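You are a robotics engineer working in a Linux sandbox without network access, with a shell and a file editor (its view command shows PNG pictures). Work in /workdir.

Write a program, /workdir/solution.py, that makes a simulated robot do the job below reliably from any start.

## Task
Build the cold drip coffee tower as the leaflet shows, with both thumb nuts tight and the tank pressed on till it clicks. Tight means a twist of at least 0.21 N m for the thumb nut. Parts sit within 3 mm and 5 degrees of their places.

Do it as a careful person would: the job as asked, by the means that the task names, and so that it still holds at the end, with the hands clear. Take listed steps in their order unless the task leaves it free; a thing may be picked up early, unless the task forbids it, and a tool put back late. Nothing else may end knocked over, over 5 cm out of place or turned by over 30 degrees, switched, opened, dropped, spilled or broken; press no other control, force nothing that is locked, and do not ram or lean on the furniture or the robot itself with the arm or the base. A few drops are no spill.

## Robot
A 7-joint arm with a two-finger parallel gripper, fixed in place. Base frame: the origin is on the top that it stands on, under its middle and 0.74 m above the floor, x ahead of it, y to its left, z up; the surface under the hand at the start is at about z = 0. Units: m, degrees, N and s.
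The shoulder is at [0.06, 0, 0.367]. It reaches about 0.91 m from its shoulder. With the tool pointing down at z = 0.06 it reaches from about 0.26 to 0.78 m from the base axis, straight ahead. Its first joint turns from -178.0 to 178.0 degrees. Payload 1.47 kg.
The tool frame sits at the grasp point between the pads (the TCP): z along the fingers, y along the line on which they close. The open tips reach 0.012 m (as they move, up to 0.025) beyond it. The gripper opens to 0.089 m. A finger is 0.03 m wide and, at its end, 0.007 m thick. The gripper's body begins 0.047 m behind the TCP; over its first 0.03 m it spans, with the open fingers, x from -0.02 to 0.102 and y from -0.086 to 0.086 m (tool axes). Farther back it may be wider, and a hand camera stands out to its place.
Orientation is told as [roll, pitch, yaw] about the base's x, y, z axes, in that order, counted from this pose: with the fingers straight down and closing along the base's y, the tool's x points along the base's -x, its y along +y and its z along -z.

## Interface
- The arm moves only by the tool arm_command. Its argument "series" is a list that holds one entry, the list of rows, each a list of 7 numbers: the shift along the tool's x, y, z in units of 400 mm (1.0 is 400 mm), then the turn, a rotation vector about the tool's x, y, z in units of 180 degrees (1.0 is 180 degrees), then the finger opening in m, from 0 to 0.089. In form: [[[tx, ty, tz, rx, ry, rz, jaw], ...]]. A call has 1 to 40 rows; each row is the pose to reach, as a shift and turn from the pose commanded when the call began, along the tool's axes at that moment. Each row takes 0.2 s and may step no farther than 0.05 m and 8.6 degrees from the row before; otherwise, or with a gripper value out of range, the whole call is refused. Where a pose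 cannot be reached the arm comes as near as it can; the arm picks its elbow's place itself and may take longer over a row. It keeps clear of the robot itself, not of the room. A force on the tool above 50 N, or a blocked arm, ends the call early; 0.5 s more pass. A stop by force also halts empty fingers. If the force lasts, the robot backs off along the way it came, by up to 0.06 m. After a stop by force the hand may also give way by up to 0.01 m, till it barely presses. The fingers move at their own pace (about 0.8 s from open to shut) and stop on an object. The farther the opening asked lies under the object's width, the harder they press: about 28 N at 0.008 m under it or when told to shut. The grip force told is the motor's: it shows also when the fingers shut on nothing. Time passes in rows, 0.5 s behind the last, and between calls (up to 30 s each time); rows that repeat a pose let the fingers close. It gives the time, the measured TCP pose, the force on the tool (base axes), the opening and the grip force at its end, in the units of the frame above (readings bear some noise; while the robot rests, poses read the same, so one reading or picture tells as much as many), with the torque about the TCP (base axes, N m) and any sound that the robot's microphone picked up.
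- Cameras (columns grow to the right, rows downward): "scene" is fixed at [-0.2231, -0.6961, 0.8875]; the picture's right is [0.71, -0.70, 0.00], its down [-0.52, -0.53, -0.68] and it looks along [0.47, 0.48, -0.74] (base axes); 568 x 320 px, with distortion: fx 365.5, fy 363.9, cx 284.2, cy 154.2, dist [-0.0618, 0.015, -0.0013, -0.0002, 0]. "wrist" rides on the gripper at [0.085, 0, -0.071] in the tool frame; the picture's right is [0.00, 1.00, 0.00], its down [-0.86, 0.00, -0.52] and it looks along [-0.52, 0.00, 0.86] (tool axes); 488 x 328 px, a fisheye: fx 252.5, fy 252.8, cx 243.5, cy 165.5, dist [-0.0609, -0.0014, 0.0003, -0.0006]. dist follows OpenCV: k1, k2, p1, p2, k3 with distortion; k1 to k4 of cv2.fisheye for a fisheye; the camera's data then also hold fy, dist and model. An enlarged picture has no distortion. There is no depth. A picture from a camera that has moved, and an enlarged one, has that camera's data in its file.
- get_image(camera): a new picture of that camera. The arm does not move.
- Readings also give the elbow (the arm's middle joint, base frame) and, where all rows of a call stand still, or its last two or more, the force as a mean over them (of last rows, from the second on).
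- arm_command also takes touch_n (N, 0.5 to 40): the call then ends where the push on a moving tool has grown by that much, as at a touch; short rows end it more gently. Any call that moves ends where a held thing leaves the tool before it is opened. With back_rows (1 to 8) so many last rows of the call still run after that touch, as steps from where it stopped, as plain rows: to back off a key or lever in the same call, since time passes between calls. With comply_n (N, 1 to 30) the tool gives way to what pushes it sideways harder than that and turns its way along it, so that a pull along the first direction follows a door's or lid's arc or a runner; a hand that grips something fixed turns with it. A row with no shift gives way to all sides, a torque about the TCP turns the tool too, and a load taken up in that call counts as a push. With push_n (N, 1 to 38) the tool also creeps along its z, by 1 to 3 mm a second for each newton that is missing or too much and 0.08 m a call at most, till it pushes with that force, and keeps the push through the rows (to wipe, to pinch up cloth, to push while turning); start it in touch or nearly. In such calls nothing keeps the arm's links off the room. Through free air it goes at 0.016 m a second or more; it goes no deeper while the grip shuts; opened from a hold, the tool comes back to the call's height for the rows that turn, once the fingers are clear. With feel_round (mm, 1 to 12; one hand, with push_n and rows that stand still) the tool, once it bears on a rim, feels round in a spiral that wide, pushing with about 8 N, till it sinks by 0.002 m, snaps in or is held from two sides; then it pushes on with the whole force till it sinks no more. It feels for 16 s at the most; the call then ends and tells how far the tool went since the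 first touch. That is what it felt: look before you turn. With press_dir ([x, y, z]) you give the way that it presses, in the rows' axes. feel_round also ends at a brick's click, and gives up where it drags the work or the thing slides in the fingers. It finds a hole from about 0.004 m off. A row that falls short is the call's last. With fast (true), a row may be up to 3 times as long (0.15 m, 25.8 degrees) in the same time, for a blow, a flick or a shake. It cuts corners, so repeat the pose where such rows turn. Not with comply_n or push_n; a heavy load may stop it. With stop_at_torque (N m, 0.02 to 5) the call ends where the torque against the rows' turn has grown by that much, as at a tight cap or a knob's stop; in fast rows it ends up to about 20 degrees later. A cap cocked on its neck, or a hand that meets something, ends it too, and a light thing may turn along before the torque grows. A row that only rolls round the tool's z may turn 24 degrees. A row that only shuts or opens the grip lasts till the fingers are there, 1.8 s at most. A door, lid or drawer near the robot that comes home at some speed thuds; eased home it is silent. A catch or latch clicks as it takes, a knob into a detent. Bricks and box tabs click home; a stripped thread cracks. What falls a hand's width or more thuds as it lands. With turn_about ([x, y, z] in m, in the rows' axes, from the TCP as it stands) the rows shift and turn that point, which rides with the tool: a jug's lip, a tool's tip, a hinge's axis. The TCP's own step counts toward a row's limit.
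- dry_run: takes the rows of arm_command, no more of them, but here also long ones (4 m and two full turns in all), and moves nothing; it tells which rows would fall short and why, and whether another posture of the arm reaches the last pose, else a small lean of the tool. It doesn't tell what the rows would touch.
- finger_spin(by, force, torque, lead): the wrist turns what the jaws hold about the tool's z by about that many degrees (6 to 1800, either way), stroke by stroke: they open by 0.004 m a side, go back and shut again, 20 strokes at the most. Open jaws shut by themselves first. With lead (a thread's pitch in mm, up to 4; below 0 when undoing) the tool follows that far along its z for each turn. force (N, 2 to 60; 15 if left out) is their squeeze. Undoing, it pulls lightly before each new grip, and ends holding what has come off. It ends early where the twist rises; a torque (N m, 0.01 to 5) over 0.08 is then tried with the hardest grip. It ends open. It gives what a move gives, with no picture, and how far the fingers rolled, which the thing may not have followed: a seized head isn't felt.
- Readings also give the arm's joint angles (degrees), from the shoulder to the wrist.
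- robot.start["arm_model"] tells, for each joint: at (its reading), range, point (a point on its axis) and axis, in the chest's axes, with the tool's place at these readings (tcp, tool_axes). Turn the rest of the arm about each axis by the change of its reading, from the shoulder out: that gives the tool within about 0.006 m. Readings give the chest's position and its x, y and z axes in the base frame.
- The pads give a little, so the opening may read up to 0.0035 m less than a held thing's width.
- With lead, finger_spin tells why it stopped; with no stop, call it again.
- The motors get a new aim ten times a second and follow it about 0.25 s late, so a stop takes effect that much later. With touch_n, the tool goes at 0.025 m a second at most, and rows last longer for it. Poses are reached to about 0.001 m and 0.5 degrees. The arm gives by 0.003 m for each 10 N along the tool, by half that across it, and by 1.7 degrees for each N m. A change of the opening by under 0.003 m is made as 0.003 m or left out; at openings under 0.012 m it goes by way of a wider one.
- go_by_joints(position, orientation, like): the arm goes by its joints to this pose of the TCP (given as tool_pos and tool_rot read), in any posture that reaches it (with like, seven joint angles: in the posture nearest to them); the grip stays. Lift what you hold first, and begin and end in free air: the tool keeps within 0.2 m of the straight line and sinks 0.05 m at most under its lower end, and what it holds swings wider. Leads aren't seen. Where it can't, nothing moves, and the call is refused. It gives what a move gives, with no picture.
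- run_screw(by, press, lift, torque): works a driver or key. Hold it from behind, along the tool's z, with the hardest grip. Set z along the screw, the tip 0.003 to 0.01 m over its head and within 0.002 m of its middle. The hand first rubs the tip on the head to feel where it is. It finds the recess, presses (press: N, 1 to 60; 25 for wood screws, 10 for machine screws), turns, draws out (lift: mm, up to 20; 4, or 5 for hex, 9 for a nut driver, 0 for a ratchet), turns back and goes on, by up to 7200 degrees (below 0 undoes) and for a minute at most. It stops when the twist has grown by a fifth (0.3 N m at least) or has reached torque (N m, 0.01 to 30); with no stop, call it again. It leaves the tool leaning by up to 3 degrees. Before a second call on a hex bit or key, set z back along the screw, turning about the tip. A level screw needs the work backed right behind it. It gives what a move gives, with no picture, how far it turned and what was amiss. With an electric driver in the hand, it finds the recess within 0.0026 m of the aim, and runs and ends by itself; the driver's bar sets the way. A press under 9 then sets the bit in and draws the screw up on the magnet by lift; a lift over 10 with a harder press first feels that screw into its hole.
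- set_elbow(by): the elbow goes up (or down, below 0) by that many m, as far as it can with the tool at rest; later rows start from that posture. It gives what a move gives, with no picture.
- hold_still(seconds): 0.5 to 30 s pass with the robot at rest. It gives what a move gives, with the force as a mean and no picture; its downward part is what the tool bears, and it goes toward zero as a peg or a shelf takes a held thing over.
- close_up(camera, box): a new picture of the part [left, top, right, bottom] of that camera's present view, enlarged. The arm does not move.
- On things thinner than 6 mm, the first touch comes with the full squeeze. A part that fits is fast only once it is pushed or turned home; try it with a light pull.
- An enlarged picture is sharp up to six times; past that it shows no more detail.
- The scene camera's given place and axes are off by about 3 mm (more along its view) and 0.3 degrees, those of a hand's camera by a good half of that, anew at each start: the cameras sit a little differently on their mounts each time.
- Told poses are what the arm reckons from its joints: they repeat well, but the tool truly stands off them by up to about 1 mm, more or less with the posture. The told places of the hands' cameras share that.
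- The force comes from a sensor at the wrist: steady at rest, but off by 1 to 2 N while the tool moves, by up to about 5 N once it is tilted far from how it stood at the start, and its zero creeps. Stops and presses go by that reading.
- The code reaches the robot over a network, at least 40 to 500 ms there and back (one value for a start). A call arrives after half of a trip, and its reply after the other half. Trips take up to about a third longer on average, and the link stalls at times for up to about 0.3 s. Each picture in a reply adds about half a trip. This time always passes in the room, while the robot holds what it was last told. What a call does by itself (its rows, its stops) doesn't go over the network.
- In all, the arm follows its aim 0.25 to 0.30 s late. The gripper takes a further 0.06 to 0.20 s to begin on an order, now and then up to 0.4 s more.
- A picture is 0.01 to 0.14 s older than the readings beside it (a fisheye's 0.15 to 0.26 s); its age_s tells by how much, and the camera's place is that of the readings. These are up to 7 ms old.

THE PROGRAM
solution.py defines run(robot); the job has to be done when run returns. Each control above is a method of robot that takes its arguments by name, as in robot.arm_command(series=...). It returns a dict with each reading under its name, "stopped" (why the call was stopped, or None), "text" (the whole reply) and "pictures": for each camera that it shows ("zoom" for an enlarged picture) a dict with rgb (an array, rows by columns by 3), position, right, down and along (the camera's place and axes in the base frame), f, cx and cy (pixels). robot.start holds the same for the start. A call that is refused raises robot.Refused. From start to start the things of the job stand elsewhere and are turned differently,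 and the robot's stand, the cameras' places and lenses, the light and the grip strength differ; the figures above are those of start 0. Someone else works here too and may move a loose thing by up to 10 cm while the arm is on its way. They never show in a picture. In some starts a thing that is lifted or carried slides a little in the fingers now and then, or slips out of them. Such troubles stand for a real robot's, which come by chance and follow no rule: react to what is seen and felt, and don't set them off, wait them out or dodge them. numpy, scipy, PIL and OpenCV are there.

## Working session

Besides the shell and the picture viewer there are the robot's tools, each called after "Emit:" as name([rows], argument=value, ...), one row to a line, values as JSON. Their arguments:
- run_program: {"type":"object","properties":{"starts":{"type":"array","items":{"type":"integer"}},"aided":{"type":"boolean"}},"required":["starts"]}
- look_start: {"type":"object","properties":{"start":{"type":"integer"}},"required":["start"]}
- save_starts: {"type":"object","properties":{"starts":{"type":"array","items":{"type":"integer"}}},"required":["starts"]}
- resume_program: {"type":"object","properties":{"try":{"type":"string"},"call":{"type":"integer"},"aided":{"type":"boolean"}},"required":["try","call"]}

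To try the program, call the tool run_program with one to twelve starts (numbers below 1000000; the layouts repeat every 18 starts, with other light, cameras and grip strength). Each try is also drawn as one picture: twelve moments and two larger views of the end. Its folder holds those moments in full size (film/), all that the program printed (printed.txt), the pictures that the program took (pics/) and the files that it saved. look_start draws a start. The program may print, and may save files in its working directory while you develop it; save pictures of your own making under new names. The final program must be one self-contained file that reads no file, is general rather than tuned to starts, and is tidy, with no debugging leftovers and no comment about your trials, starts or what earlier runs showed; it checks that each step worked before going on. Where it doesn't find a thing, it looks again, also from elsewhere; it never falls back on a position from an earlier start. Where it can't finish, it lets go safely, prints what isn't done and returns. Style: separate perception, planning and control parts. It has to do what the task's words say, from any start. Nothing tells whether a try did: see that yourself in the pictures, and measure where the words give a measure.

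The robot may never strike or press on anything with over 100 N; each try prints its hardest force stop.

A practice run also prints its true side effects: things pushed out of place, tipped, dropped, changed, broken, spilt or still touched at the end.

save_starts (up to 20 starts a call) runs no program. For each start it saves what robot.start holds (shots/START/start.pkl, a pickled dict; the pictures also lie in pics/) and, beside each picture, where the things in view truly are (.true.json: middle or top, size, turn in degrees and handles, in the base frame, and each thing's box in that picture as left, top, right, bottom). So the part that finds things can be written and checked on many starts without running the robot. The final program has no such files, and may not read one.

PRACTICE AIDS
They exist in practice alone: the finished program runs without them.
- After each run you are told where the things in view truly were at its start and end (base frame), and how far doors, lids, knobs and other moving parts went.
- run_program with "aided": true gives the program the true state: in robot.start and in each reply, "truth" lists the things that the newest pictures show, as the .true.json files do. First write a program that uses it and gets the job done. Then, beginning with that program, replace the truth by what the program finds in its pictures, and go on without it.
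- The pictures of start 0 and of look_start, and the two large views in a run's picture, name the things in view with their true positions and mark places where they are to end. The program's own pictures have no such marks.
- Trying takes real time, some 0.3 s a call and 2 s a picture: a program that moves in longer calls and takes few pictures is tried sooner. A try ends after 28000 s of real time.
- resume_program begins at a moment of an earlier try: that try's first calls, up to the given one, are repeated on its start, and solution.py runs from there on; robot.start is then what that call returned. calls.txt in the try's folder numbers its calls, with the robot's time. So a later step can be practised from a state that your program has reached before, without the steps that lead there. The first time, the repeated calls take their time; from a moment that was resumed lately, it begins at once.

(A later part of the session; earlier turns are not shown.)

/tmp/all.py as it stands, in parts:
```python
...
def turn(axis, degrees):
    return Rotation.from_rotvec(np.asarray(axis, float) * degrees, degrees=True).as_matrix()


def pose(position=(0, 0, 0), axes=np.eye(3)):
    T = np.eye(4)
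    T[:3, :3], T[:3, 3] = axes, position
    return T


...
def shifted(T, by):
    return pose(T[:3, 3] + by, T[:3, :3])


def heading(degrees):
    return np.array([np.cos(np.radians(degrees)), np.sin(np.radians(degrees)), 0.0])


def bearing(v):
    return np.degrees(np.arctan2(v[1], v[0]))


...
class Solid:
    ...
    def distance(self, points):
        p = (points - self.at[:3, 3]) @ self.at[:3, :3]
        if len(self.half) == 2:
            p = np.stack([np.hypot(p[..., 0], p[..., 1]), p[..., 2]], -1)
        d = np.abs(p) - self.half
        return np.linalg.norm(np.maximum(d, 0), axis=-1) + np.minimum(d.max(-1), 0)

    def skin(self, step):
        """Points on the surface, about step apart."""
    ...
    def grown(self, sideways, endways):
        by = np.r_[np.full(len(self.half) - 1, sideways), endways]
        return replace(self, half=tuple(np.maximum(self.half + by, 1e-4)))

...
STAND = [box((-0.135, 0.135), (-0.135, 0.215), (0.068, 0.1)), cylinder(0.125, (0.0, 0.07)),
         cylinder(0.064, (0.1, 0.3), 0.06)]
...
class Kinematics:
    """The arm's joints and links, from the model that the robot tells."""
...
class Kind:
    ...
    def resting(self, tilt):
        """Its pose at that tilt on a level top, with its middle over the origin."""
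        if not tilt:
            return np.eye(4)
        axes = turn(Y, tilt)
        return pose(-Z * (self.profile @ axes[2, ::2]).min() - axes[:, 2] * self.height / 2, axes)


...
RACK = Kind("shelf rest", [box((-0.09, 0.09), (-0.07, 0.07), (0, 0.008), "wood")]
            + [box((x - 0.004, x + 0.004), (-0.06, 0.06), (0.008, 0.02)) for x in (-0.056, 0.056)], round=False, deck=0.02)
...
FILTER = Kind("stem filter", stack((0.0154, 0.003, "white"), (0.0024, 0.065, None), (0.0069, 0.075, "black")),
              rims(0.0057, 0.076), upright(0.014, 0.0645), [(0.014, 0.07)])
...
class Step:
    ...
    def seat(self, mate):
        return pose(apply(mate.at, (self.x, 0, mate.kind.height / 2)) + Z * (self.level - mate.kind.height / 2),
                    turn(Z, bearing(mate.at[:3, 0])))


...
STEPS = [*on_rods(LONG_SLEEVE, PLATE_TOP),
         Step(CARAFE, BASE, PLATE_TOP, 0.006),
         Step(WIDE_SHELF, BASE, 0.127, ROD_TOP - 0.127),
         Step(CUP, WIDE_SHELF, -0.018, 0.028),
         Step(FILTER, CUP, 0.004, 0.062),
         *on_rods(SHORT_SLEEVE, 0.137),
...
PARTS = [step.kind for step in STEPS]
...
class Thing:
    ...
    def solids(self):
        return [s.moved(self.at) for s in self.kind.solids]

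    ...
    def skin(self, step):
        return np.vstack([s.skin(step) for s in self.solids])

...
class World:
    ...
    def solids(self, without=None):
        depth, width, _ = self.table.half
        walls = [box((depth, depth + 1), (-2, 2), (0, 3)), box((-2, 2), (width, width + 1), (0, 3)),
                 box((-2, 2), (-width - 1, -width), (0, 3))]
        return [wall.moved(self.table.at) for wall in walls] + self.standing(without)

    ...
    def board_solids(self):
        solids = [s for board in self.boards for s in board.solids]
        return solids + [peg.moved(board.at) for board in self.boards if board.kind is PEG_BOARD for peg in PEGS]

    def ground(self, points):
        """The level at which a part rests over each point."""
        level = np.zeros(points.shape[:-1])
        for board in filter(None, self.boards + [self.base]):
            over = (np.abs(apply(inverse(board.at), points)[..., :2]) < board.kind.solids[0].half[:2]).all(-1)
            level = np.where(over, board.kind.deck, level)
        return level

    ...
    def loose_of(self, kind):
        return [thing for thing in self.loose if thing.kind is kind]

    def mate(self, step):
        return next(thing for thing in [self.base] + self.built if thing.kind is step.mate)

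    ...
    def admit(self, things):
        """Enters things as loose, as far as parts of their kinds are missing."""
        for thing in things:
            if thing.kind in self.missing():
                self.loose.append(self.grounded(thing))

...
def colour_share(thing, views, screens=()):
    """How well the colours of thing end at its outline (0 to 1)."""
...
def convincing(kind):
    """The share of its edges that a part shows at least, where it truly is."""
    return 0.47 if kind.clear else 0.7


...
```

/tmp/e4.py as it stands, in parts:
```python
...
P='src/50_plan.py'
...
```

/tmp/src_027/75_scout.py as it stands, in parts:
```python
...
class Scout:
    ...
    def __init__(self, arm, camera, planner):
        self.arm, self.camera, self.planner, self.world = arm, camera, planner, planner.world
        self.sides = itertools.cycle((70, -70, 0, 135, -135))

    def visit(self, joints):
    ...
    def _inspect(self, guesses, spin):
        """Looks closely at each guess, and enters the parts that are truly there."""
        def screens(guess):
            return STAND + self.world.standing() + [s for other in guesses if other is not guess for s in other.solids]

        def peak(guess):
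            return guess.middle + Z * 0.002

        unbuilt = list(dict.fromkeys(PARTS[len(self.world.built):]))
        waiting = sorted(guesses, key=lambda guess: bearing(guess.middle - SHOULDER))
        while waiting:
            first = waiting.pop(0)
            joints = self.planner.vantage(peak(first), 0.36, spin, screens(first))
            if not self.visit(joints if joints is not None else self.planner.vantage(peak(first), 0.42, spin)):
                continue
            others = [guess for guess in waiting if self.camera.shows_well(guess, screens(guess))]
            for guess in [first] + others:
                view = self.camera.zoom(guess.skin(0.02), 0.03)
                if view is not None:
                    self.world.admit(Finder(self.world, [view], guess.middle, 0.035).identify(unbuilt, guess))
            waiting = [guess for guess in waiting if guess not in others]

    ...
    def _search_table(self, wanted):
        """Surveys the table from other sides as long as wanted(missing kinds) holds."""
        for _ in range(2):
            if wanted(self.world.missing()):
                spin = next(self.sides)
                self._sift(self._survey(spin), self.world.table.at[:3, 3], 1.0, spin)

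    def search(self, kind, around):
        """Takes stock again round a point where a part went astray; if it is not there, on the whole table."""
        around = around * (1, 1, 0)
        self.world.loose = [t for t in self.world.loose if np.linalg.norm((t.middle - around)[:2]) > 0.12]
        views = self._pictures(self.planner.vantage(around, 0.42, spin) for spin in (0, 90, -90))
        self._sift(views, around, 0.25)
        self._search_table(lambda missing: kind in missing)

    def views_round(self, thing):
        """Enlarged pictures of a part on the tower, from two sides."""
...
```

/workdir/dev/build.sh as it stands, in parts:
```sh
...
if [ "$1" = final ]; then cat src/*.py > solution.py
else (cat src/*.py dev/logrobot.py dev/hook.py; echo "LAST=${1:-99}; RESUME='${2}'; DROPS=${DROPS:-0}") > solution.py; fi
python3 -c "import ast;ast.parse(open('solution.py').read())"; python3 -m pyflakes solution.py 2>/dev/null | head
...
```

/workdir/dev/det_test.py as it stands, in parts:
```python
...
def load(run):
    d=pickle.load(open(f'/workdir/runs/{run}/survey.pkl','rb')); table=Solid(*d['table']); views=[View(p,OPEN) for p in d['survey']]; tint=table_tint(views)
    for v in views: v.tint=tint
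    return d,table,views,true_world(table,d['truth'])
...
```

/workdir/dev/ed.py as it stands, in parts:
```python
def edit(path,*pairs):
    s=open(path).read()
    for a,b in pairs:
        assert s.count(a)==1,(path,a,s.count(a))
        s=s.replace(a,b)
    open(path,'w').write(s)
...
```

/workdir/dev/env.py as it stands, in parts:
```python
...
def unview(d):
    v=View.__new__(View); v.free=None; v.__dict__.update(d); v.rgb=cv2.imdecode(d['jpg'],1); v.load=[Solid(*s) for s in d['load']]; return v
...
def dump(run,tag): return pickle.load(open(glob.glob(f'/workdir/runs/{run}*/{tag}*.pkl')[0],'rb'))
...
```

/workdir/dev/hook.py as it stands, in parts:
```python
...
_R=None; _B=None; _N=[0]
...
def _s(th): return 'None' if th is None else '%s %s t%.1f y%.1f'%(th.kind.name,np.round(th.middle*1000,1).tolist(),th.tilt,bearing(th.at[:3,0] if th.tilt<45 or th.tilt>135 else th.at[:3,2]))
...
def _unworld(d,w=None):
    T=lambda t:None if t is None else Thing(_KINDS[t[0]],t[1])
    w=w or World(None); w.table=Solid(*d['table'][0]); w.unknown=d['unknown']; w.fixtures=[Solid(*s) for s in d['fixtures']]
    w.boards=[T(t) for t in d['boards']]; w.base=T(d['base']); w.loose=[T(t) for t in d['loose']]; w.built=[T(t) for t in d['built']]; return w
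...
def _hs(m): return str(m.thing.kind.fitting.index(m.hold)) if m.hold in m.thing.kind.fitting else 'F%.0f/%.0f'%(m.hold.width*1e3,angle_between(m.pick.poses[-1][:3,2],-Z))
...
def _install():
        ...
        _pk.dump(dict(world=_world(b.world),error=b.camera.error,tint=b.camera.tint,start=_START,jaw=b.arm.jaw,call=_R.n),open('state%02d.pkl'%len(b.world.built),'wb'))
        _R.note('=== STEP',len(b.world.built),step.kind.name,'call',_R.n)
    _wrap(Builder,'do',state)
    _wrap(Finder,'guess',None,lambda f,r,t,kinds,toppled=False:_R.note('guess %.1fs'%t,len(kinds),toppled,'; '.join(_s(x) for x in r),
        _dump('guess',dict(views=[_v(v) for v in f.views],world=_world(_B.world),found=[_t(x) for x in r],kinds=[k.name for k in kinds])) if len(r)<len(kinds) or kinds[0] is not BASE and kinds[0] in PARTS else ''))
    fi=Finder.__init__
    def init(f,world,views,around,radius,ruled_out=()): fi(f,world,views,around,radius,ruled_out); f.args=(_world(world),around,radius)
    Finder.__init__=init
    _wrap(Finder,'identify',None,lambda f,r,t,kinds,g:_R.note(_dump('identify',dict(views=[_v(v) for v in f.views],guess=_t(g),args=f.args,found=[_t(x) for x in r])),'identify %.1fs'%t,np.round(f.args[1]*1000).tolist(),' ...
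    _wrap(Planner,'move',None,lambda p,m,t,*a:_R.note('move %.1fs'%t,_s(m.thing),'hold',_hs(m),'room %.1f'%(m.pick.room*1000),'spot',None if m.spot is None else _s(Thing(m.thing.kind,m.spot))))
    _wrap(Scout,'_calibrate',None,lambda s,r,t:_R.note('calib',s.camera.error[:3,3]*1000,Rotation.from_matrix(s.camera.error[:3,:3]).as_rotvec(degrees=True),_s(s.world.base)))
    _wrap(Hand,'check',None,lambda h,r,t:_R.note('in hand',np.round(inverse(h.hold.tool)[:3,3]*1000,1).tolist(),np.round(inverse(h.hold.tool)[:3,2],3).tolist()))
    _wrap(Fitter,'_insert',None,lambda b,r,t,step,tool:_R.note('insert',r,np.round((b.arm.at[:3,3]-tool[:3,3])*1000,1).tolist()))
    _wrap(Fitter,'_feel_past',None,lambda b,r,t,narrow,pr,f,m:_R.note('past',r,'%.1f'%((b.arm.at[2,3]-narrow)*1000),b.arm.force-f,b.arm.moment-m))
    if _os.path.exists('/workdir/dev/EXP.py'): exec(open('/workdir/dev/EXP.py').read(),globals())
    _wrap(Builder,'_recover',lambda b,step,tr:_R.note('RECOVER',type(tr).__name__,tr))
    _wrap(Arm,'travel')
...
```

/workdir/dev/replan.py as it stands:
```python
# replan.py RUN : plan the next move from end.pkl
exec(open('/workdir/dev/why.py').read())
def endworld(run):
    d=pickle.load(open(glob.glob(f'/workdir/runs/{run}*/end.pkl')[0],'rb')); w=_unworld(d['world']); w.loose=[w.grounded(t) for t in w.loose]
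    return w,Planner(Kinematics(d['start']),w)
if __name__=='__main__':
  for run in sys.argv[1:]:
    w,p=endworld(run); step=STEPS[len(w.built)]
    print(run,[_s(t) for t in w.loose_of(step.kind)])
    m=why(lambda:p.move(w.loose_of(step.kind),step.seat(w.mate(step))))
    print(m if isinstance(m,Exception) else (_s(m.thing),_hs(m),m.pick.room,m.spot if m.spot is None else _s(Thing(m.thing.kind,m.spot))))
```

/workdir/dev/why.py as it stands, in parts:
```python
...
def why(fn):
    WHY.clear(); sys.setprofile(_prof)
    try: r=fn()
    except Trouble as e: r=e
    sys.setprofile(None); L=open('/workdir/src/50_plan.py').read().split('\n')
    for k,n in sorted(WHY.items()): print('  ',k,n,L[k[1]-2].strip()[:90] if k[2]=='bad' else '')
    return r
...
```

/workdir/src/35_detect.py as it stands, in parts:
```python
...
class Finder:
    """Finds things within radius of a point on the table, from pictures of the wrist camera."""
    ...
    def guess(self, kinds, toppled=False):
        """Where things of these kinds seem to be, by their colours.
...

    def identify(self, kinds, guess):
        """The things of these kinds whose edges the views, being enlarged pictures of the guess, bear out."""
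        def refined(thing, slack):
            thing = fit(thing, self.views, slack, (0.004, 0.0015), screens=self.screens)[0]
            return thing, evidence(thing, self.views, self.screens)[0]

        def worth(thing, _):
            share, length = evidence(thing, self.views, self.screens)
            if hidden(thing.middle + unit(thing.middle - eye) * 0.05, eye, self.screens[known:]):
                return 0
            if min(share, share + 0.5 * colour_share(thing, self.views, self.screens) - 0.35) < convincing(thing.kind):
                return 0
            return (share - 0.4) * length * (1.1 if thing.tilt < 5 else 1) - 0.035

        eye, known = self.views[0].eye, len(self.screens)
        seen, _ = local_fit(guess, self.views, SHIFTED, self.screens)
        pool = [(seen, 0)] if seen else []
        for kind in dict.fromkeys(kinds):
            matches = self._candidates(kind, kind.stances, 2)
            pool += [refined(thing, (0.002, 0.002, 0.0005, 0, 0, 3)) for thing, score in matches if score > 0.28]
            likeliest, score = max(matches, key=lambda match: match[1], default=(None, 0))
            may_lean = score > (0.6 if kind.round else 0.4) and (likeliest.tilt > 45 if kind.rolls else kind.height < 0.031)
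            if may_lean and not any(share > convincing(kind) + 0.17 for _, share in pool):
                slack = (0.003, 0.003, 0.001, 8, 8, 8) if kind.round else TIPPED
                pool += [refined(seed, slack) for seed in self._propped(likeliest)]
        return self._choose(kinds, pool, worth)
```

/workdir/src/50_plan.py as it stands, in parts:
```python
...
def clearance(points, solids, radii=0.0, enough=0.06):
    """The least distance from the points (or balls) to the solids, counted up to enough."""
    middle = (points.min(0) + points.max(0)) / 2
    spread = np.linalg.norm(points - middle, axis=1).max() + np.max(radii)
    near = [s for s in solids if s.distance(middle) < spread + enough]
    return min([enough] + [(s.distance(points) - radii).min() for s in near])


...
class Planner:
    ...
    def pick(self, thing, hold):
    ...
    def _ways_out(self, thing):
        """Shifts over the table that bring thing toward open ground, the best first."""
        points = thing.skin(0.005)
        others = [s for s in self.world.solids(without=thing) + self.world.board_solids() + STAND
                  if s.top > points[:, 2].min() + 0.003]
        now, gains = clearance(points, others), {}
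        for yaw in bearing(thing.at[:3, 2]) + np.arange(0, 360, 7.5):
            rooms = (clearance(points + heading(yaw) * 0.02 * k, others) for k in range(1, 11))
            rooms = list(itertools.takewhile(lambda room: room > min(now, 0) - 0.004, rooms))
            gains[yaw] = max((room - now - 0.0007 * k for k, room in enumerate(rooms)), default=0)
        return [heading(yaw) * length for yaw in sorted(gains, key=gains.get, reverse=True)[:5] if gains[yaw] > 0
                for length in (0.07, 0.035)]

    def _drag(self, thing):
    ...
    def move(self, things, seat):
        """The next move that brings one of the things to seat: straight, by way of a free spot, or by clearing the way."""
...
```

```bash
cd /workdir; cat dev/plan_test.py; cat dev/truthworld.py; cat src/70_arm.py
```

```text
exec(open('/workdir/dev/env.py').read())
import json,time,re
def world_of(i):
    s=start(i); P=s['pictures']; table=find_table([View(P['scene']),View(P['wrist'],OPEN)]); seen={}
    for cam in ['scene','wrist']:
        for th in json.load(open(f'shots/{i}/pics/000_{cam}.true.json'))['things']: seen[(th['name'],tuple(th['centre']))]=th
    for f in sorted(glob.glob('runs/*/survey.pkl')):
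        if int(f.split('start')[1].split('/')[0])%18==i:
            for th in pickle.load(open(f,'rb'))['truth']:
                if th['name'] in ('leaflet','parts board') or not any(k[0]==th['name'] and np.linalg.norm(np.subtract(k[1],th['centre']))<0.01 for k in seen): seen[(th['name'],tuple(th['centre']))]=th
    w=true_world(table,seen.values()); w.unknown=0.09; return s,w
def play(name,s,w):
    pl=Planner(Kinematics(s),w); q=np.array(s['joint angles']); out=[]; t0=time.time()
    for step in STEPS[len(w.built):]:
        kind=step.kind; seat=step.seat(w.mate(step))
        try:
            for n in range(4):
                c=[t for t in w.loose if t.kind is kind]
                if not c: break
                m=pl.move(c,seat); th=m.thing; k=_hs(m)
                r1=pl.route(q,m.pick.joints,hand_points(m.pick.jaw)[::3]); w.loose.remove(th)
                place=pl.place(th,seat,m.hold.shut,TOWER_TOP) if m.spot is None else pl.place(th,m.spot,m.hold.shut,SPOT_TOP)
                r2=pl.route(m.pick.joints,place.joints,load_points(th.kind,m.hold.shut)); q=place.joints
                out.append('%s%s h%s %.0f/%.0f'%(th.kind.name[:7],'' if m.spot is None else '*',k,m.pick.room*1000,place.room*1000))
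                if m.spot is None: break
                w.loose.append(Thing(th.kind,m.spot))
        except Trouble as e: out.append('!!! %s: %s'%(kind.name,e))
        w.built.append(Thing(kind,seat))
    print(name,'%.0fs'%(time.time()-t0),' | '.join(x for x in out if os.environ.get('ALL') or '*' in x or '!!!' in x or not ' h0' in x or re.search(r' h\d+ [0-5]/|/[0-4]$',x)),flush=True)
def one(a):
    if a.isdigit(): play(a,*world_of(int(a)))
    else: d=pickle.load(open(a,'rb')); play(a,d['start'],_unworld(d['world']))
if __name__=='__main__':
    from multiprocessing import Pool
    with Pool(2) as p: p.map(one,sys.argv[1:],1)

NAMES={'drip tower base':BASE,'drip valve':VALVE,'grounds cup':CUP,'long sleeve':LONG_SLEEVE,'rod collar':COLLAR,'short sleeve':SHORT_SLEEVE,'small carafe':CARAFE,'small hole shelf':SMALL_SHELF,'stem filter':FILTER,'tank lid':LID,'thumb nut':NUT,'water tank':TANK,'wide hole shelf':WIDE_SHELF}
def true_thing(t):
    k=NAMES[t['name']]; R=turn(Z,t['yaw'])@turn(Y,t['tilt'])
    c=np.array(t['centre'],float)
    if t['tilt']==0:
        c[2]=t['foot_top_z'][0]; return Thing(k,pose(c,R))
    return Thing(k,pose(c-R[:,2]*k.height/2,R))
def true_world(table,truth):
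    w=World(table)
    for t in truth:
        if t['name']=='leaflet':
            T=pose(np.array(t['centre'])*(1,1,0),turn(Z,t['yaw']))
            if T[:3,1]@table.at[:3,0]<0: T=T@pose(axes=turn(Z,180))
            w.fixtures+=[Solid(T@pose((0,-0.0965+0.074,0.129),turn(X,-30)),(0.21,0.003,0.15)),box((-0.21,0.21),(0,0.097),(0,0.18)).moved(T)]
        elif t['name'] in NAMES:
            th=true_thing(t)
            if th.kind is BASE: w.base=th
            else: w.loose.append(th)
        elif t['name']=='parts board': w.boards.append(Thing(PEG_BOARD,pose(np.array(t['centre'])*(1,1,0),turn(Z,t['yaw']))))
    if len(w.fixtures)==0: w.fixtures.append(box((0.17,1),(-0.33,0.12),(0.02,0.29)).moved(table.at))
    sh=[t for t in w.loose if t.kind in (WIDE_SHELF,SMALL_SHELF)]
    if len(sh)==2: w.boards.append(Thing(RACK,shifted(between(sh[0].at,sh[1].at,0.5),-Z*0.02)))
    return w
def seats():
    b=PLATE_TOP
    return [(LONG_SLEEVE,-ROD_X,b),(LONG_SLEEVE,ROD_X,b),(CARAFE,0,b),(WIDE_SHELF,0,b+.105),(CUP,0,b+.089),(FILTER,0,b+.092),(SHORT_SLEEVE,-ROD_X,b+.115),(SHORT_SLEEVE,ROD_X,b+.115),
      (SMALL_SHELF,0,b+.19),(COLLAR,-ROD_X,b+.2),(COLLAR,ROD_X,b+.2),(NUT,-ROD_X,b+.208),(NUT,ROD_X,b+.208),(VALVE,0,b+.18),(TANK,0,b+.211),(LID,0,b+.286)]


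# ======================================================================================
# Control: the arm
# ======================================================================================

class Arm:
    """Moves the tool in the base frame and keeps the newest readings."""

    def __init__(self, robot, planner):
        self.robot, self.planner = robot, planner
        self.jaw, self.clicks, self.trail = OPEN, 0, []
        self._read(robot.start)

    def _read(self, reply):
        """Takes in a reply, and tells why its call was stopped, if it was."""
        self.text, self.stopped, self.resting = reply["text"], reply["stopped"], False
        self.at = self.aim = pose(reply["tool_pos"], tool_axes(*reply["tool_rot"][::-1]))
        self.joints, self.opening = np.array(reply["joint angles"]), reply["opening"]
        self.force, self.moment = np.array(reply.get("mean force", reply["contact_force"])), np.array(reply["moment"])
        self.clicks += any(line.startswith("heard") and ("snap" in line or "click" in line)
                           for line in self.text.splitlines())
        return self.stopped

    def _aimed_at(self, aim):
        """Takes aim as the pose last commanded, unless the reply speaks against that."""
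        off, askew = gap(aim, self.at)
        if off < 0.0022 and askew < 1.5 and "measured one" not in self.text:
            self.aim = aim

    def _row(self, target):
        step = inverse(self.aim) @ target
        spin = Rotation.from_matrix(step[:3, :3]).as_rotvec(degrees=True)
        return [float(v) for v in (*step[:3, 3] / 0.4, *spin / 180, self.jaw)]

    def line(self, target, step=0.04, **how):
        """Goes straight to target in rows of that length, and tells why it stopped short, if it did."""
        start, (length, angle) = self.aim, gap(self.aim, target)
        count = int(np.clip(np.ceil(max(length / step, angle / 7)), 1, 40))
        rows = [self._row(between(start, target, (k + 1) / count)) for k in range(count)]
        if self._read(self.robot.arm_command(series=[rows], **how)):
            way = target[:3, 3] - start[:3, 3]
            target = between(start, target, np.clip((self.at - start)[:3, 3] @ way / (way @ way + 1e-9), 0, 1))
        self._aimed_at(target)
        return self.stopped

    def go(self, target, **how):
        """Goes straight to target, where nothing should be in the way."""
        if self.line(target, **how) or self.aim is not target and self.line(target, **how):
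            raise Trouble(f"the arm was stopped: {self.stopped}")

    def rise(self, level):
        """Goes straight up to level, as far as it can."""
        target = shifted(self.aim, Z * (level - self.aim[2, 3]))
        if level > self.aim[2, 3] and not self.line(target) and self.aim is not target:
            self.line(target)

    def _by_joints(self, joints):
        target = self.planner.kinematics.forward(joints)
        angles = Rotation.from_matrix(target[:3, :3] @ TOOL_DOWN).as_euler("xyz", degrees=True)
        try:
            reply = self.robot.go_by_joints(position=target[:3, 3].tolist(), orientation=angles.tolist(), like=joints.tolist())
        except self.robot.Refused:
            if gap(self.aim, target)[0] > 0.3:
                raise Trouble("the arm finds no way") from None
            return self.go(target)
        if self._read(reply):
            raise Trouble(f"the arm was stopped: {self.stopped}")
        self._aimed_at(target)

    def travel(self, goal, points):
        """Goes by joints to the posture goal; points are the hand and its load, in the tool's frame."""
        for stop in self.planner.route(self.joints, goal, points, self.trail):
            start = self.joints
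            self.trail = [start] + self.trail[:3]
            count = int(np.ceil(np.abs((stop - start) * (1, 1.2, 1, 1, 0.7, 0.7, 0.3)).max() / 65))
            for k in range(count):
                self._by_joints(start + (stop - start) * (k + 1) / count)

    def rest(self):
        """Lets the arm come to rest."""
        if not self.resting:
            aim = self.aim
            self._read(self.robot.hold_still(seconds=0.5))
            self.aim, self.resting = aim, True

    def set_jaw(self, opening):
        opening = float(np.clip(opening, 0, OPEN))
        if opening != self.jaw:
            self.jaw = opening
            self.line(self.aim)

    def push_down(self, force):
        """Pushes straight down with that force for a while."""
        down = (self.aim[:3, :3].T @ -Z).tolist()
        self._read(self.robot.arm_command(series=[[self._row(self.aim)] * 10], push_n=force, press_dir=down))

    def spin(self, degrees, torque, lead):
        """Turns what lies between the jaws like a nut, and tells whether the twist rose to the torque."""
        self._read(self.robot.finger_spin(by=degrees, force=15, torque=torque, lead=lead))
        return "rose to the torque" in self.text
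```

```bash
cd /workdir; export OMP_NUM_THREADS=1 OPENBLAS_NUM_THREADS=1; cp -r src dev/src_032; cat dev/ed.py; python3 - <<'E'
import sys; sys.path.insert(0,'dev')
from ed import edit
edit('src/50_plan.py',('''        """Shifts over the table that bring thing toward open ground, the best first."""
''','''        """Shifts over the table that bring thing toward open ground in easy reach, the best first."""
        def cramped(shift):
            reach = np.linalg.norm((thing.middle + shift)[:2])
            return 0.4 * abs(reach - np.clip(reach, 0.33, 0.7))

'''),
('''            gains[yaw] = max((room - now - 0.0007 * k for k, room in enumerate(rooms)), default=0)
''','''            gains[yaw] = max((room - now + cramped(0) - cramped(heading(yaw) * 0.02 * k) - 0.0007 * (k - 1)
                              for k, room in enumerate(rooms, 1)), default=0)
'''),
('''                for length in (0.07, 0.035)]
''','''                for length in ((0.07, 0.035) if thing.kind.round else (0.035,))]
'''))
E
python3 dev/replan.py 032_start163
cat > dev/drop_test.py <<'E'
# drop_test.py SEED0 SEED1 : drop the step's part somewhere likely, and see whether the planner gets it to its seat
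exec(open('/workdir/dev/env.py').read())
import time
RUNS=sorted(d for d in glob.glob('/workdir/runs/032_*')+glob.glob('/workdir/runs/027_*') if os.path.exists(d+'/state15.pkl'))
def case(seed):
    rng=np.random.default_rng(seed); run=RUNS[rng.integers(len(RUNS))]; n=int(rng.integers(16))
    d=pickle.load(open(run+'/state%02d.pkl'%n,'rb')); w=_unworld(d['world']); step=STEPS[n]; kind=step.kind
    own=w.loose_of(kind)
    if not own: return None
    # the last of its kind, so that the planner has to deal with it
    if len(own)>1: return None
    th=own[0]; w.loose.remove(th)
    for _ in range(300):
        u=rng.random(); s=0 if u<0.55 else rng.random() if u<0.85 else 1
        p=(th.middle*(1-s)+w.base.middle*s+rng.normal(size=3)*(0.045 if s<1 else 0.07))*(1,1,0)
        st=kind.stances; tilt=st[rng.integers(len(st))]
        if kind.height>2*kind.radius and len(st)>1: tilt=st[rng.integers(1,len(st))]
        at=pose(p,turn(Z,rng.uniform(0,360)))@kind.resting(tilt); t=Thing(kind,at); P=t.skin(0.004)
        g=w.ground(P)
        if kind.round and g.max()!=g.min() and g.max()!=w.ground(t.middle): continue
        if not kind.round and g.max()!=w.ground(t.middle): continue
        if w.ground(t.middle)==RACK.deck and kind.round: lv=0.008
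        else: lv=float(w.ground(t.middle))
        t.at=shifted(at,Z*lv); P=t.skin(0.004)
        if clearance(P+Z*0.0006,w.solids()+w.board_solids()+STAND)<0.0003: continue
        if w.table.grown(-0.02,1).distance(P).max()>0: continue
        w.loose.append(t); return run,n,d,w,t
def one(seed):
    c=case(seed)
    if c is None: return
    run,n,d,w,t=c; step=STEPS[n]; pl=Planner(Kinematics(d['start']),w); out=[]; first=_s(t); t0=time.time(); res='MANY'
    for k in range(8):
        try: m=pl.move(w.loose_of(step.kind),step.seat(w.mate(step)))
        except Trouble as e: res='DEAD'; out.append('at '+_s(w.loose_of(step.kind)[0])); break
        if m.drag is not None:
            m.thing.at=shifted(m.thing.at,0.9*m.drag); P=m.thing.skin(0.004)
            if w.ground(m.thing.middle)<P[:,2].min()-0.003: m.thing.at=shifted(m.thing.at,Z*(w.ground(m.thing.middle)-P[:,2].min()))
            out.append('drag')
        elif m.spot is not None:
            sp=Thing(m.thing.kind,m.spot); tl=0 if sp.tilt<40 else sp.tilt
            m.thing.at=pose(sp.middle*(1,1,0),turn(Z,bearing(sp.at[:3,2]) if tl else bearing(sp.at[:3,0])))@m.thing.kind.resting(tl)
            out.append(('other ' if m.thing.kind is not step.kind else '')+'aside%d'%sp.tilt)
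        else: res='ok'; break
    print(res,seed,run[-12:],n,first,'|',' '.join(out),'%.0fs'%(time.time()-t0),flush=True)
if __name__=='__main__':
    from multiprocessing import Pool
    seeds=range(int(sys.argv[1]),int(sys.argv[2])) if len(sys.argv)==3 else map(int,sys.argv[2:])
    with Pool(2) as p: p.map(one,seeds,1)
E
timeout 540 python3 dev/drop_test.py 0 400 > /tmp/drop.txt 2>&1; cut -d' ' -f1 /tmp/drop.txt | sort | uniq -c; grep -v '^ok' /tmp/drop.txt | cut -c1-230
```

```text
def edit(path,*pairs):
    s=open(path).read()
    for a,b in pairs:
        assert s.count(a)==1,(path,a,s.count(a))
        s=s.replace(a,b)
    open(path,'w').write(s)
def cut(path,a,b,new):
    s=open(path).read(); i=s.index(a); j=len(s) if b is None else s.index(b,i)
    open(path,'w').write(s[:i]+new+s[j:])
032_start163 ['small-hole shelf [234.2, -12.1, 25.0] t0.0 y72.1']
   ('follow', 109, 'ok') 5 
   ('follow', 110, 'bad') 31 return start
   ('way', 192, 'bad') 2 else:
   ('way', 202, 'bad') 31 joints = self.follow(poses, others)
   ('way', 202, 'ok') 5 
('small-hole shelf [234.2, -12.1, 25.0] t0.0 y72.1', 'F0/0', 0.06, None)
      3 DEAD
    253 ok
DEAD 10 032_start172 15 lid [100.5, -142.5, 15.0] t0.0 y-111.9 | at lid [100.5, -142.5, 15.0] t0.0 y-111.9 10s
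DEAD 63 027_start157 8 small-hole shelf [144.2, -71.6, 5.0] t0.0 y62.0 | at small-hole shelf [144.2, -71.6, 5.0] t0.0 y62.0 3s
DEAD 55 032_start179 13 drip valve [153.3, -82.3, 41.0] t146.0 y73.5 | at drip valve [153.3, -82.3, 41.0] t146.0 y73.5 16s
```

```bash
cd /workdir; cat src/32_fit.py; cat dev/show.py; sed -n 541,640p runs/032_start174/log.txt | grep '^#' | cut -c1-200
```

```text
# ======================================================================================
# Perception: fitting a part's model to the edges in pictures
# ======================================================================================

# How far a thing is likely to be from where it is expected: along three axes (m) and about them (degrees).
SHIFTED = (0.003, 0.003, 0.0007, 0, 0, 2.5)
OFFSET = (0.002, 0.002, 0.0007, 0, 0, 0.6)
PROPPED = (0.003, 0.003, 0.001, 5, 5, 5)
GRIPPED = (0.001, 0.001, 0, 0, 0, 1.5)
HELD = (0.0008, 0.0008, 0, 0, 0, 0)
TURNED = (0.0012, 0.0012, 0, 0, 0, 4)
SLID = (0.005, 0.0002, 0.005, 0, 5, 0)
SEATED = (0.0012, 0.0012, 0.0008, 0, 0, 0.6)
LEANING = (0.001, 0.001, 0.001, 2, 2, 0)
LOOSENED = (0.002, 0.002, 0.004, 0, 0, 0)
TIPPED = (0.003, 0.003, 0.004, 5, 5, 4)


@dataclass
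class Edges:
    """Points on a thing's edges in one view. Normals lie square to the line of sight and point outward."""
    points: np.ndarray
    tangents: np.ndarray
    normals: np.ndarray
    materials: np.ndarray
    outer: np.ndarray


def visible_edges(thing, view, screens=()):
    """The edges of thing that neither it, nor the robot, nor the screening solids hide."""
    solids = thing.solids
    bodies = [s.grown(-0.0003, 0.0002) for s in solids]
    found = []
    for k, solid in enumerate(solids + [mark.moved(thing.at) for mark in thing.kind.marks]):
        points, tangents, outer = solid.edges(view.eye, thing.kind.edge_step)
        seen, outer = view.inside(points), outer & (solid.material != "rim")
        for body in bodies[:k] + bodies[k + 1:]:
            entry = body.entry(view.eye, points)
            if body.material != "glass":
                seen &= entry > (0.994 if solid.material == "rim" else 1.0)
            if body.material == solid.material:
                outer &= np.isinf(entry)
        normals = unit(np.cross(tangents, points - view.eye))
        normals *= np.sign(((points - solid.at[:3, 3]) * normals).sum(1, keepdims=True) + 1e-12)
        found.append([column[seen] for column in (points, tangents, normals, np.full(len(points), solid.material), outer)])
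    columns = [np.concatenate(column) for column in zip(*found)]
    seen = np.ones(len(columns[0]), bool)
    for screen in [s.grown(0.0008, 0.0008) for s in view.hand + view.load + STAND] + list(screens):
        if screen.material != "glass":
            seen &= screen.entry(view.eye, columns[0]) > 1
    return Edges(*(column[seen] for column in columns))


def colour_response(view, edges, offsets):
    """Along each outline point's normal: how well the part's material ends there."""
    span = max(2, int(round(0.006 / (offsets[1] - offsets[0]))))
    wider = np.linspace(-1, 1, len(offsets) + 2 * span) * (offsets[-1] + span * (offsets[1] - offsets[0]))
    pixels = view.project(edges.points[:, None] + edges.normals[:, None] * wider[:, None])
    like, used = np.zeros(pixels.shape[:2], np.float32), np.zeros(len(pixels), bool)
    for material in set(edges.materials[edges.outer]) & set(view.materials):
        rows = edges.outer & (edges.materials == material)
        like[rows], used[rows] = view.sample(view.materials[material], pixels[rows]), True
    step = np.r_[np.ones(span), 0, -np.ones(span)] / span
    return ndimage.correlate1d(like, step, axis=1)[:, span:-span].clip(0), used


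def edge_response(view, edges, offsets):
    """Along each point's normal: how clearly an edge runs there."""
    distance = np.linalg.norm(edges.points - view.eye, axis=1).mean()
    blur = max(offsets[1] - offsets[0], distance / view.focal[0])
    across = edges.points[:, None] + edges.normals[:, None] * offsets[:, None]
    levels = sum(view.sample(view.levels, view.project(across + edges.tangents[:, None] * blur * k))
                 for k in (-1.5, -0.5, 0.5, 1.5)) / 4
    sigma = blur / (offsets[1] - offsets[0])
    slope = ndimage.gaussian_filter1d(levels, sigma, axis=1, order=1, mode="nearest") * sigma * 2.5
    strength = np.linalg.norm(slope + 0.8 * (slope - slope.mean(2, keepdims=True)), axis=2)
    crest = strength / (ndimage.maximum_filter1d(strength, 2 * int(2 * sigma + 0.5) + 1, axis=1) + 1e-6)
    noise = 3.5 * view.grain * np.linalg.norm(np.exp(-np.maximum(levels, 1.8)), axis=2)
    return strength ** 2 / (strength ** 2 + noise ** 2 + 0.07 ** 2) * crest ** 4, np.ones(len(strength), bool)


def climb(responses, offsets, rates, slack):
    """The small motion that brings the edges onto the best responses, and the mean response there.

    Rates tell how each point moves along its normal with each freedom; slack is how far each is likely to go."""
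    reach, rows, rates = offsets[-1], np.arange(len(rates)), rates * slack
    spacing = offsets[1] - offsets[0]

    def worth(motions, blur):
        smooth = np.pad(ndimage.gaussian_filter1d(responses, blur, axis=1), ((0, 0), (1, 1)))
        columns = np.rint((motions @ rates.T + reach) / spacing).astype(int).clip(-1, len(offsets)) + 1
        return smooth[rows, columns].mean(1) * np.exp(-0.02 * (motions ** 2).sum(1))

    spread = np.minimum(1.2, 0.7 * reach / (np.abs(rates).max(0) + 1e-9))
    trials = np.random.default_rng(0).normal(size=(500, len(slack))) * spread * np.linspace(0, 1, 500)[:, None] ** 0.5
    motions = trials[np.argsort(-worth(trials, 2.5))[:5]]
    for motion in motions:
        for window in np.array([4, 3, 3, 2, 2, 1.5, 1.5, 1.2]) * spacing:
            near = responses * np.exp(-0.5 * ((offsets - (rates @ motion)[:, None]) / window) ** 2)
            peak = near.max(1)
            weights = peak ** 2 / window ** 2 / 4
            wanted = near ** 2 @ offsets / ((near ** 2).sum(1) + 1e-12)
            motion[:] = np.linalg.solve(rates.T * weights @ rates + np.eye(len(slack)), rates.T @ (weights * wanted))
    scores = worth(motions, 0.8)
    return motions[scores.argmax()] * slack, scores.max()


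def nudged(T, frame, motion):
    """T after a small motion (shift, then rotation vector) along and about the axes of frame."""
    return frame @ pose(motion[:3], Rotation.from_rotvec(motion[3:]).as_matrix()) @ inverse(frame) @ T


def edge_rates(edges, frame):
    arms = np.cross(edges.points - frame[:3, 3], edges.normals)
    return np.hstack([edges.normals @ frame[:3, :3], arms @ frame[:3, :3]])


def fit(thing, views, slack, reaches, respond=edge_response, screens=(), frame=None):
    """The thing moved to where it matches the views best, and how well it matches (0 to 1).

    Slack (three in m, three in degrees) counts along the axes of frame: by default the base's, at the thing."""
    slack = np.array(slack) * (1, 1, 1, *np.radians([1, 1, 1])) + 1e-7
    score = 0.0
    for reach in reaches:
        offsets, about = np.linspace(-reach, reach, 41), pose(thing.middle) if frame is None else frame
        responses, rates = [], []
        for view in views:
            edges = visible_edges(thing, view, screens)
            if len(edges.points) > 5:
                response, used = respond(view, edges, offsets)
                responses.append(response[used])
                rates.append(edge_rates(edges, about)[used])
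        if sum(map(len, rates)) < 12:
            return thing, 0.0
        motion, score = climb(np.vstack(responses), offsets, np.vstack(rates), slack)
        thing = Thing(thing.kind, nudged(thing.at, about, motion))
    return thing, score


def calibrate(base, looks):
    """The wrist camera's mounting error and the base's pose, from looks (lists of views) from several sides."""
    error, likely = np.eye(4), np.r_[[0.0017] * 3, [0.003] * 3, 0.01, 0.01, 0.0007, 0.001, 0.001, 0.05]
    total = np.zeros(12)
    for reaches, slack in (((0.007, 0.003), 0.003), ((0.002, 0.001), 0.001), ((0.001,), 0.0005)):
        rates, wanted = [], []
        for views in looks:
            views = [view.mount(error) for view in views]
            seen, score = fit(base, views, (slack,) * 3 + (150 * slack,) * 3, reaches)
            for view in views:
                edges = visible_edges(base, view)
                weights = score / (0.0003 + 0.001 * np.linalg.norm(edges.points - view.eye, axis=1))
                rates.append(np.hstack([-edge_rates(edges, view.at), edge_rates(edges, base.at)]) * weights[:, None])
                moved = apply(seen.at @ inverse(base.at), edges.points) - edges.points
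                wanted.append((moved * edges.normals).sum(1) * weights)
        rates, wanted = np.vstack(rates), np.concatenate(wanted)
        step = least_squares(lambda p: np.r_[rates @ p - wanted, (total + p) / likely], np.zeros(12),
                             loss="soft_l1", x_scale=likely).x
        total += step
        error, base = nudged(error, error, step[:6]), Thing(base.kind, nudged(base.at, base.at, step[6:]))
    return error, Thing(base.kind, pose(base.at[:3, 3], turn(Z, bearing(base.at[:3, 0]))))


def colour_share(thing, views, screens=()):
    """How well the colours of thing end at its outline (0 to 1)."""
    shares = [np.zeros(1)]
    for view in views:
        edges = visible_edges(thing, view, screens)
        if len(edges.points) > 5:
            response, used = colour_response(view, edges, np.linspace(-0.001, 0.001, 5))
            shares.append(response[used, 2])
    return np.concatenate(shares).mean()


def local_fit(thing, views, slack, screens=(), frame=None):
    """The thing fitted to the views, and how well they bear it out; None and 0 if they don't.

    It is tried where it is expected, and where edges or colours farther off draw it."""
    views, reach = [view for view in views if view is not None], 3.5 * max(slack[:3])
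    starts = [thing] + [fit(thing, views, slack, (reach, reach / 2.5), respond, screens, frame)[0]
                        for respond in (edge_response, colour_response) if reach > 0.004]
    fine = np.minimum(slack, (0.0012, 0.0012, 0.0012, 2, 2, 2))
    fits = [fit(start, views, fine, (0.0025, 0.001), edge_response, screens, frame)[0] for start in starts]
    shares = [evidence(seen, views, screens)[0] for seen in fits]
    worths = [(share + 0.5 * colour_share(seen, views, screens)) * (share > convincing(thing.kind) - 0.05)
              for seen, share in zip(fits, shares)]
    return (fits[int(np.argmax(worths))], max(worths)) if max(worths) > 0 else (None, 0.0)


def convincing(kind):
    """The share of its edges that a part shows at least, where it truly is."""
    return 0.47 if kind.clear else 0.7


def borne_out(thing, views, screens=()):
    return evidence(thing, views, screens)[0] > convincing(thing.kind) - 0.05


def evidence(thing, views, screens=()):
    """How well the views show the edges of thing (0 to 1), and the mean length of these edges."""
    found = [(view, visible_edges(thing, view, screens)) for view in views]
    responses = [edge_response(view, edges, np.linspace(-0.002, 0.002, 41))[0][:, 16:25].max(1)
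                 for view, edges in found if len(edges.points) > 5]
    if not responses:
        return 0.0, 0.0
    return np.concatenate(responses).mean(), sum(map(len, responses)) * thing.kind.edge_step / len(views)
# show.py run tag [tag..] : overlays (green fit, red prior) of dumped fits
exec(open('/workdir/dev/env.py').read())
ims=[]; run=sys.argv[1]
for tag in sys.argv[2:]:
    if tag.startswith('0'): run=tag; continue
    d=dump(run,tag); scr=[Solid(*s) for s in d.get('screens',[])]
    things=[(TH(d['fit']),(0,255,0))] if 'fit' in d else [(TH(t),(0,255,0)) for t in d['found']]
    for v in d['views'][:int(os.environ.get('NV',4))]:
        im=overlay(unview(v),things,1,scr); k=380/max(im.shape[:2]); im=cv2.resize(im,None,fx=k,fy=k,interpolation=cv2.INTER_AREA)
        im=np.pad(im,((0,380-im.shape[0]),(0,380-im.shape[1]),(0,0))); cv2.putText(im,tag,(2,12),0,0.45,(0,0,255),1); ims.append(im)
mont(ims,'dev/v.png',min(4,len(ims)),1.0)
# RECOVER Trouble the arm was stopped: stopped in row 1: the held thing left the tool; the commanded pose is now the measured one
# guess 1.5s 2 False tank [271.2, -426.9, 27.7] t90.0 y71.1 d119
# d120 identify 1.6s [271.0, -427.0, 28.0] tank [269.9, -428.3, 27.7] t90.0 y71.8 ev0.00
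# guess 0.3s 1 False  d121
# guess 1.0s 1 True stem filter [229.9, -284.9, 11.3] t97.0 y56.6 d122
# d123 identify 1.4s [230.0, -285.0, 11.0] 
# guess 0.4s 3 False something [272.0, -105.5, 27.0] t0.0 y0.0; something [358.1, -177.9, 27.0] t0.0 y0.0; something [352.6, -275.9, 26.9] t0.0 y0.0 
# d124 identify 1.3s [353.0, -276.0, 27.0] 
# d125 identify 2.8s [358.0, -178.0, 27.0] 
# d126 identify 0.9s [272.0, -105.0, 27.0] 
# guess 0.5s 1 False  d127
# guess 0.5s 1 False  d128
# guess 1.5s 1 True stem filter [-65.8, 403.8, 11.4] t97.0 y15.9 d129
# d130 identify 0.7s [-66.0, 404.0, 11.0] 
# guess 0.7s 3 False something [356.1, -276.9, 27.0] t0.0 y0.0; something [443.8, -15.3, 14.9] t0.0 y0.0; something [356.4, -19.9, 14.9] t0.0 y-0.0 
# d131 identify 1.5s [356.0, -277.0, 27.0] short sleeve [328.3, -276.9, 15.6] t98.3 y-3.4 ev0.00
# d132 identify 0.6s [356.0, -20.0, 15.0] 
# d133 identify 0.6s [444.0, -15.0, 15.0] 
```

```bash
cd /workdir; export OMP_NUM_THREADS=1 OPENBLAS_NUM_THREADS=1; grep -n "^# .*\(identify\|guess\)" runs/032_start174/log.txt | awk -F: '$1>541' | grep -n "stem filter\|\[2[23][0-9].0, -2[78]" | cut -c1-150 | head -40; NV=1 python3 dev/show.py 032_start174 d123 d143 d131 d120
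```

```text
4:562:# guess 1.0s 1 True stem filter [229.9, -284.9, 11.3] t97.0 y56.6 d122
5:566:# d123 identify 1.4s [230.0, -285.0, 11.0] 
12:612:# guess 1.5s 1 True stem filter [-65.8, 403.8, 11.4] t97.0 y15.9 d129
27:688:# guess 0.9s 1 True stem filter [231.2, -287.1, 11.4] t97.0 y61.5 d142
28:693:# d143 identify 1.1s [231.0, -287.0, 11.0] 
35:739:# guess 1.6s 1 True stem filter [-59.3, 291.1, 11.3] t97.0 y-2.3 d149
43:790:# guess 1.4s 1 True stem filter [-65.1, 405.1, 11.4] t97.0 y14.5 d156
51:820:# guess 0.9s 1 True stem filter [230.5, -286.8, 11.4] t97.0 y60.4 d163
52:825:# d164 identify 1.3s [230.0, -287.0, 11.0] 
66:918:# guess 1.4s 1 True stem filter [-66.0, 403.6, 11.4] t97.0 y16.8 d176
74:947:# guess 0.9s 1 True stem filter [231.4, -287.1, 11.4] t97.0 y61.4 d183
75:952:# d184 identify 1.2s [231.0, -287.0, 11.0] 
89:1044:# guess 1.7s 1 True stem filter [-58.7, 291.1, 11.3] t97.0 y-2.4 d196
97:1071:# guess 0.9s 1 True stem filter [230.6, -286.8, 11.4] t97.0 y60.8 d203
98:1076:# d204 identify 1.2s [231.0, -287.0, 11.0] 
105:1122:# guess 1.4s 1 True stem filter [-62.1, 207.1, 11.4] t97.0 y-10.6 d210
120:1198:# guess 0.8s 1 True stem filter [231.1, -287.4, 11.4] t97.0 y61.6 d223
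121:1203:# d224 identify 1.1s [231.0, -287.0, 11.0] 
128:1249:# guess 1.6s 1 True stem filter [-66.1, 400.2, 11.4] t97.0 y16.4 d230
143:1326:# guess 1.0s 1 True stem filter [231.7, -287.5, 11.4] t97.0 y62.2 d243
144:1331:# d244 identify 1.4s [232.0, -287.0, 11.0] 
158:1423:# guess 1.7s 1 True stem filter [-65.7, 403.6, 11.4] t97.0 y15.3 d256
166:1452:# guess 1.1s 1 True stem filter [231.6, -287.3, 11.4] t97.0 y62.5 d263
167:1457:# d264 identify 1.4s [232.0, -287.0, 11.0] 
181:1550:# guess 1.7s 1 True stem filter [-65.9, 404.0, 11.4] t97.0 y16.2 d276
189:1579:# guess 1.1s 1 True stem filter [230.6, -286.7, 11.4] t97.0 y60.0 d283
190:1584:# d284 identify 1.4s [231.0, -287.0, 11.0] 
197:1632:# guess 1.5s 1 True stem filter [-62.5, 278.5, 11.3] t97.0 y-19.4 d290
212:1709:# guess 1.0s 1 True stem filter [231.1, -286.9, 11.4] t97.0 y61.7 d303
213:1714:# d304 identify 1.5s [231.0, -287.0, 11.0] 
220:1760:# guess 1.5s 1 True stem filter [-65.5, 403.4, 11.4] t97.0 y15.4 d310
235:1841:# guess 0.9s 1 True stem filter [231.6, -287.3, 11.4] t97.0 y62.5 d323
236:1846:# d324 identify 1.3s [232.0, -287.0, 11.0] 
243:1892:# guess 1.5s 1 True stem filter [-65.5, 403.6, 11.4] t97.0 y16.0 d330
258:1969:# guess 0.9s 1 True stem filter [231.2, -287.4, 11.4] t97.0 y61.3 d343
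259:1974:# d344 identify 1.5s [231.0, -287.0, 11.0] 
273:2066:# guess 1.7s 1 True stem filter [-65.0, 405.2, 11.4] t97.0 y15.4 d356
281:2096:# guess 1.1s 1 True stem filter [230.9, -287.3, 11.4] t97.0 y61.1 d363
282:2101:# d364 identify 1.5s [231.0, -287.0, 11.0] 
296:2193:# guess 1.6s 1 True stem filter [-63.3, 410.2, 11.4] t97.0 y5.7 d376
```

View /workdir/dev/v.png

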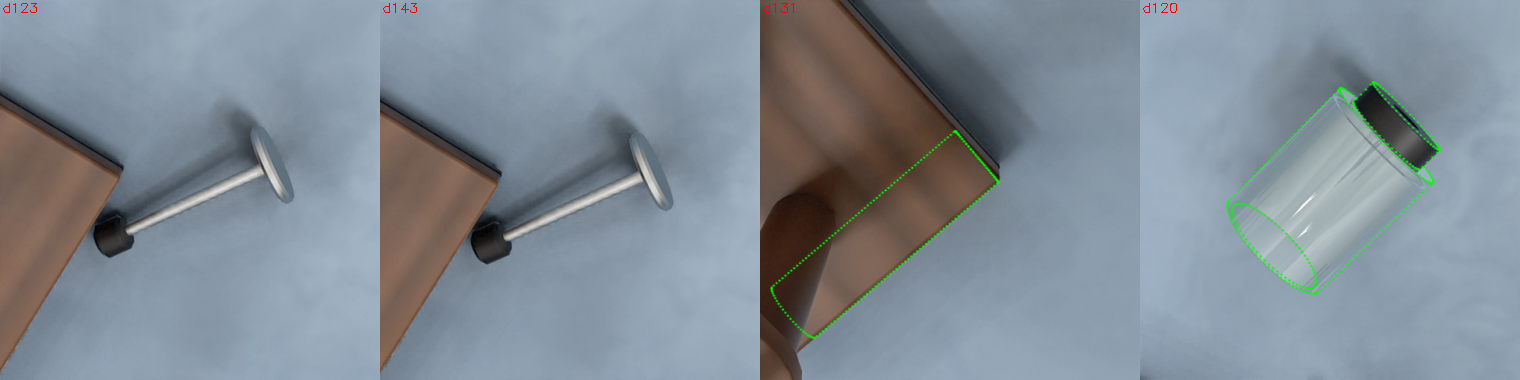

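```bash
cd /workdir; export OMP_NUM_THREADS=1 OPENBLAS_NUM_THREADS=1; python3 - <<'E'
import sys; sys.path.insert(0,'dev')
from ed import edit
edit('src/35_detect.py',('''    def identify(self, kinds, guess):
        """The things of these kinds whose edges the views, being enlarged pictures of the guess, bear out."""
''','''    def identify(self, kinds, guess, lenience):
        """The things of these kinds whose edges the views, being enlarged pictures of the guess, bear out.

        Lenience makes up for colours that show poorly."""
'''),
('''            if min(share, share + 0.5 * colour_share(thing, self.views, self.screens) - 0.35) < convincing(thing.kind):
''','''            pale = max(0, 0.7 - lenience - colour_share(thing, self.views, self.screens))
            if share - 0.5 * pale < convincing(thing.kind):
'''))
edit('src/75_scout.py',('''        self.sides = itertools.cycle((70, -70, 0, 135, -135))
''','''        self.sides, self.lenience = itertools.cycle((70, -70, 0, 135, -135)), 0.0
'''),
('''                    self.world.admit(Finder(self.world, [view], guess.middle, 0.035).identify(unbuilt, guess))
''','''                    self.world.admit(Finder(self.world, [view], guess.middle, 0.035).identify(unbuilt, guess, self.lenience))
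'''),
('''        """Takes stock again round a point where a part went astray; if it is not there, on the whole table."""
''','''        """Takes stock again round a point where a part went astray; if it is not there, on the whole table.

        Each search in vain makes the next one more lenient."""
'''),
('''        self._search_table(lambda missing: kind in missing)
''','''        self._search_table(lambda missing: kind in missing)
        self.lenience = 0.0 if self.world.loose_of(kind) else min(self.lenience + 0.2, 0.5)
'''))
edit('dev/hook.py',('lambda f,r,t,kinds,g:_R.note','lambda f,r,t,kinds,g,le:_R.note'))
E
cat > /tmp/a.py <<'E'
exec(open('/workdir/dev/replan.py').read().split("if __name__=='__main__':\n  for")[0])
run='032_start174'
for tag in ('d123','d143','d164','d130','d124','d125','d126','d132','d133'):
    d=dump(run,tag); w=_unworld(d['args'][0]); out=[]
    for le in (0,0.2,0.5):
        f=Finder(w,[unview(v) for v in d['views']],*d['args'][1:])
        r=f.identify(list(dict.fromkeys(PARTS[len(w.built):])),TH(d['guess']),le); out.append([_s(x) for x in r])
        if r and r[0].kind is FILTER: th=r[0]
    print(tag,out)
w,p=endworld(run); w.admit([th]); step=STEPS[len(w.built)]
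for k in range(4):
    m=p.move(w.loose_of(step.kind),step.seat(w.mate(step)))
    print(_s(m.thing),_hs(m),m.pick.room,m.spot if m.spot is None else _s(Thing(m.thing.kind,m.spot)),m.drag)
    if m.drag is not None: m.thing.at=shifted(m.thing.at,0.9*m.drag)
    elif m.spot is not None: m.thing.at=m.spot
    else: break
E
python3 /tmp/a.py
```

```text
d123 [[], ['stem filter [228.4, -285.5, 11.3] t97.0 y57.5'], ['stem filter [228.4, -285.5, 11.3] t97.0 y57.5']]
d143 [[], ['stem filter [228.2, -285.6, 11.3] t97.0 y57.3'], ['stem filter [228.2, -285.6, 11.3] t97.0 y57.3']]
d164 [[], ['stem filter [228.5, -285.6, 11.6] t97.0 y59.1'], ['stem filter [228.5, -285.6, 11.6] t97.0 y59.1']]
d130 [[], [], []]
d124 [[], [], []]
d125 [[], [], []]
d126 [[], [], []]
d132 [[], [], []]
d133 [[], [], []]
stem filter [228.5, -285.6, 11.4] t97.0 y59.1 F0/0 0.03395974742036255 None [-0.07    0.0011  0.    ]
stem filter [165.5, -284.6, 11.4] t97.0 y59.1 F14/30 0.005337839349987276 stem filter [120.0, -300.0, 38.0] t0.0 y11.3 None
stem filter [120.0, -300.0, 38.0] t0.0 y11.3 0 0.06 None None
```

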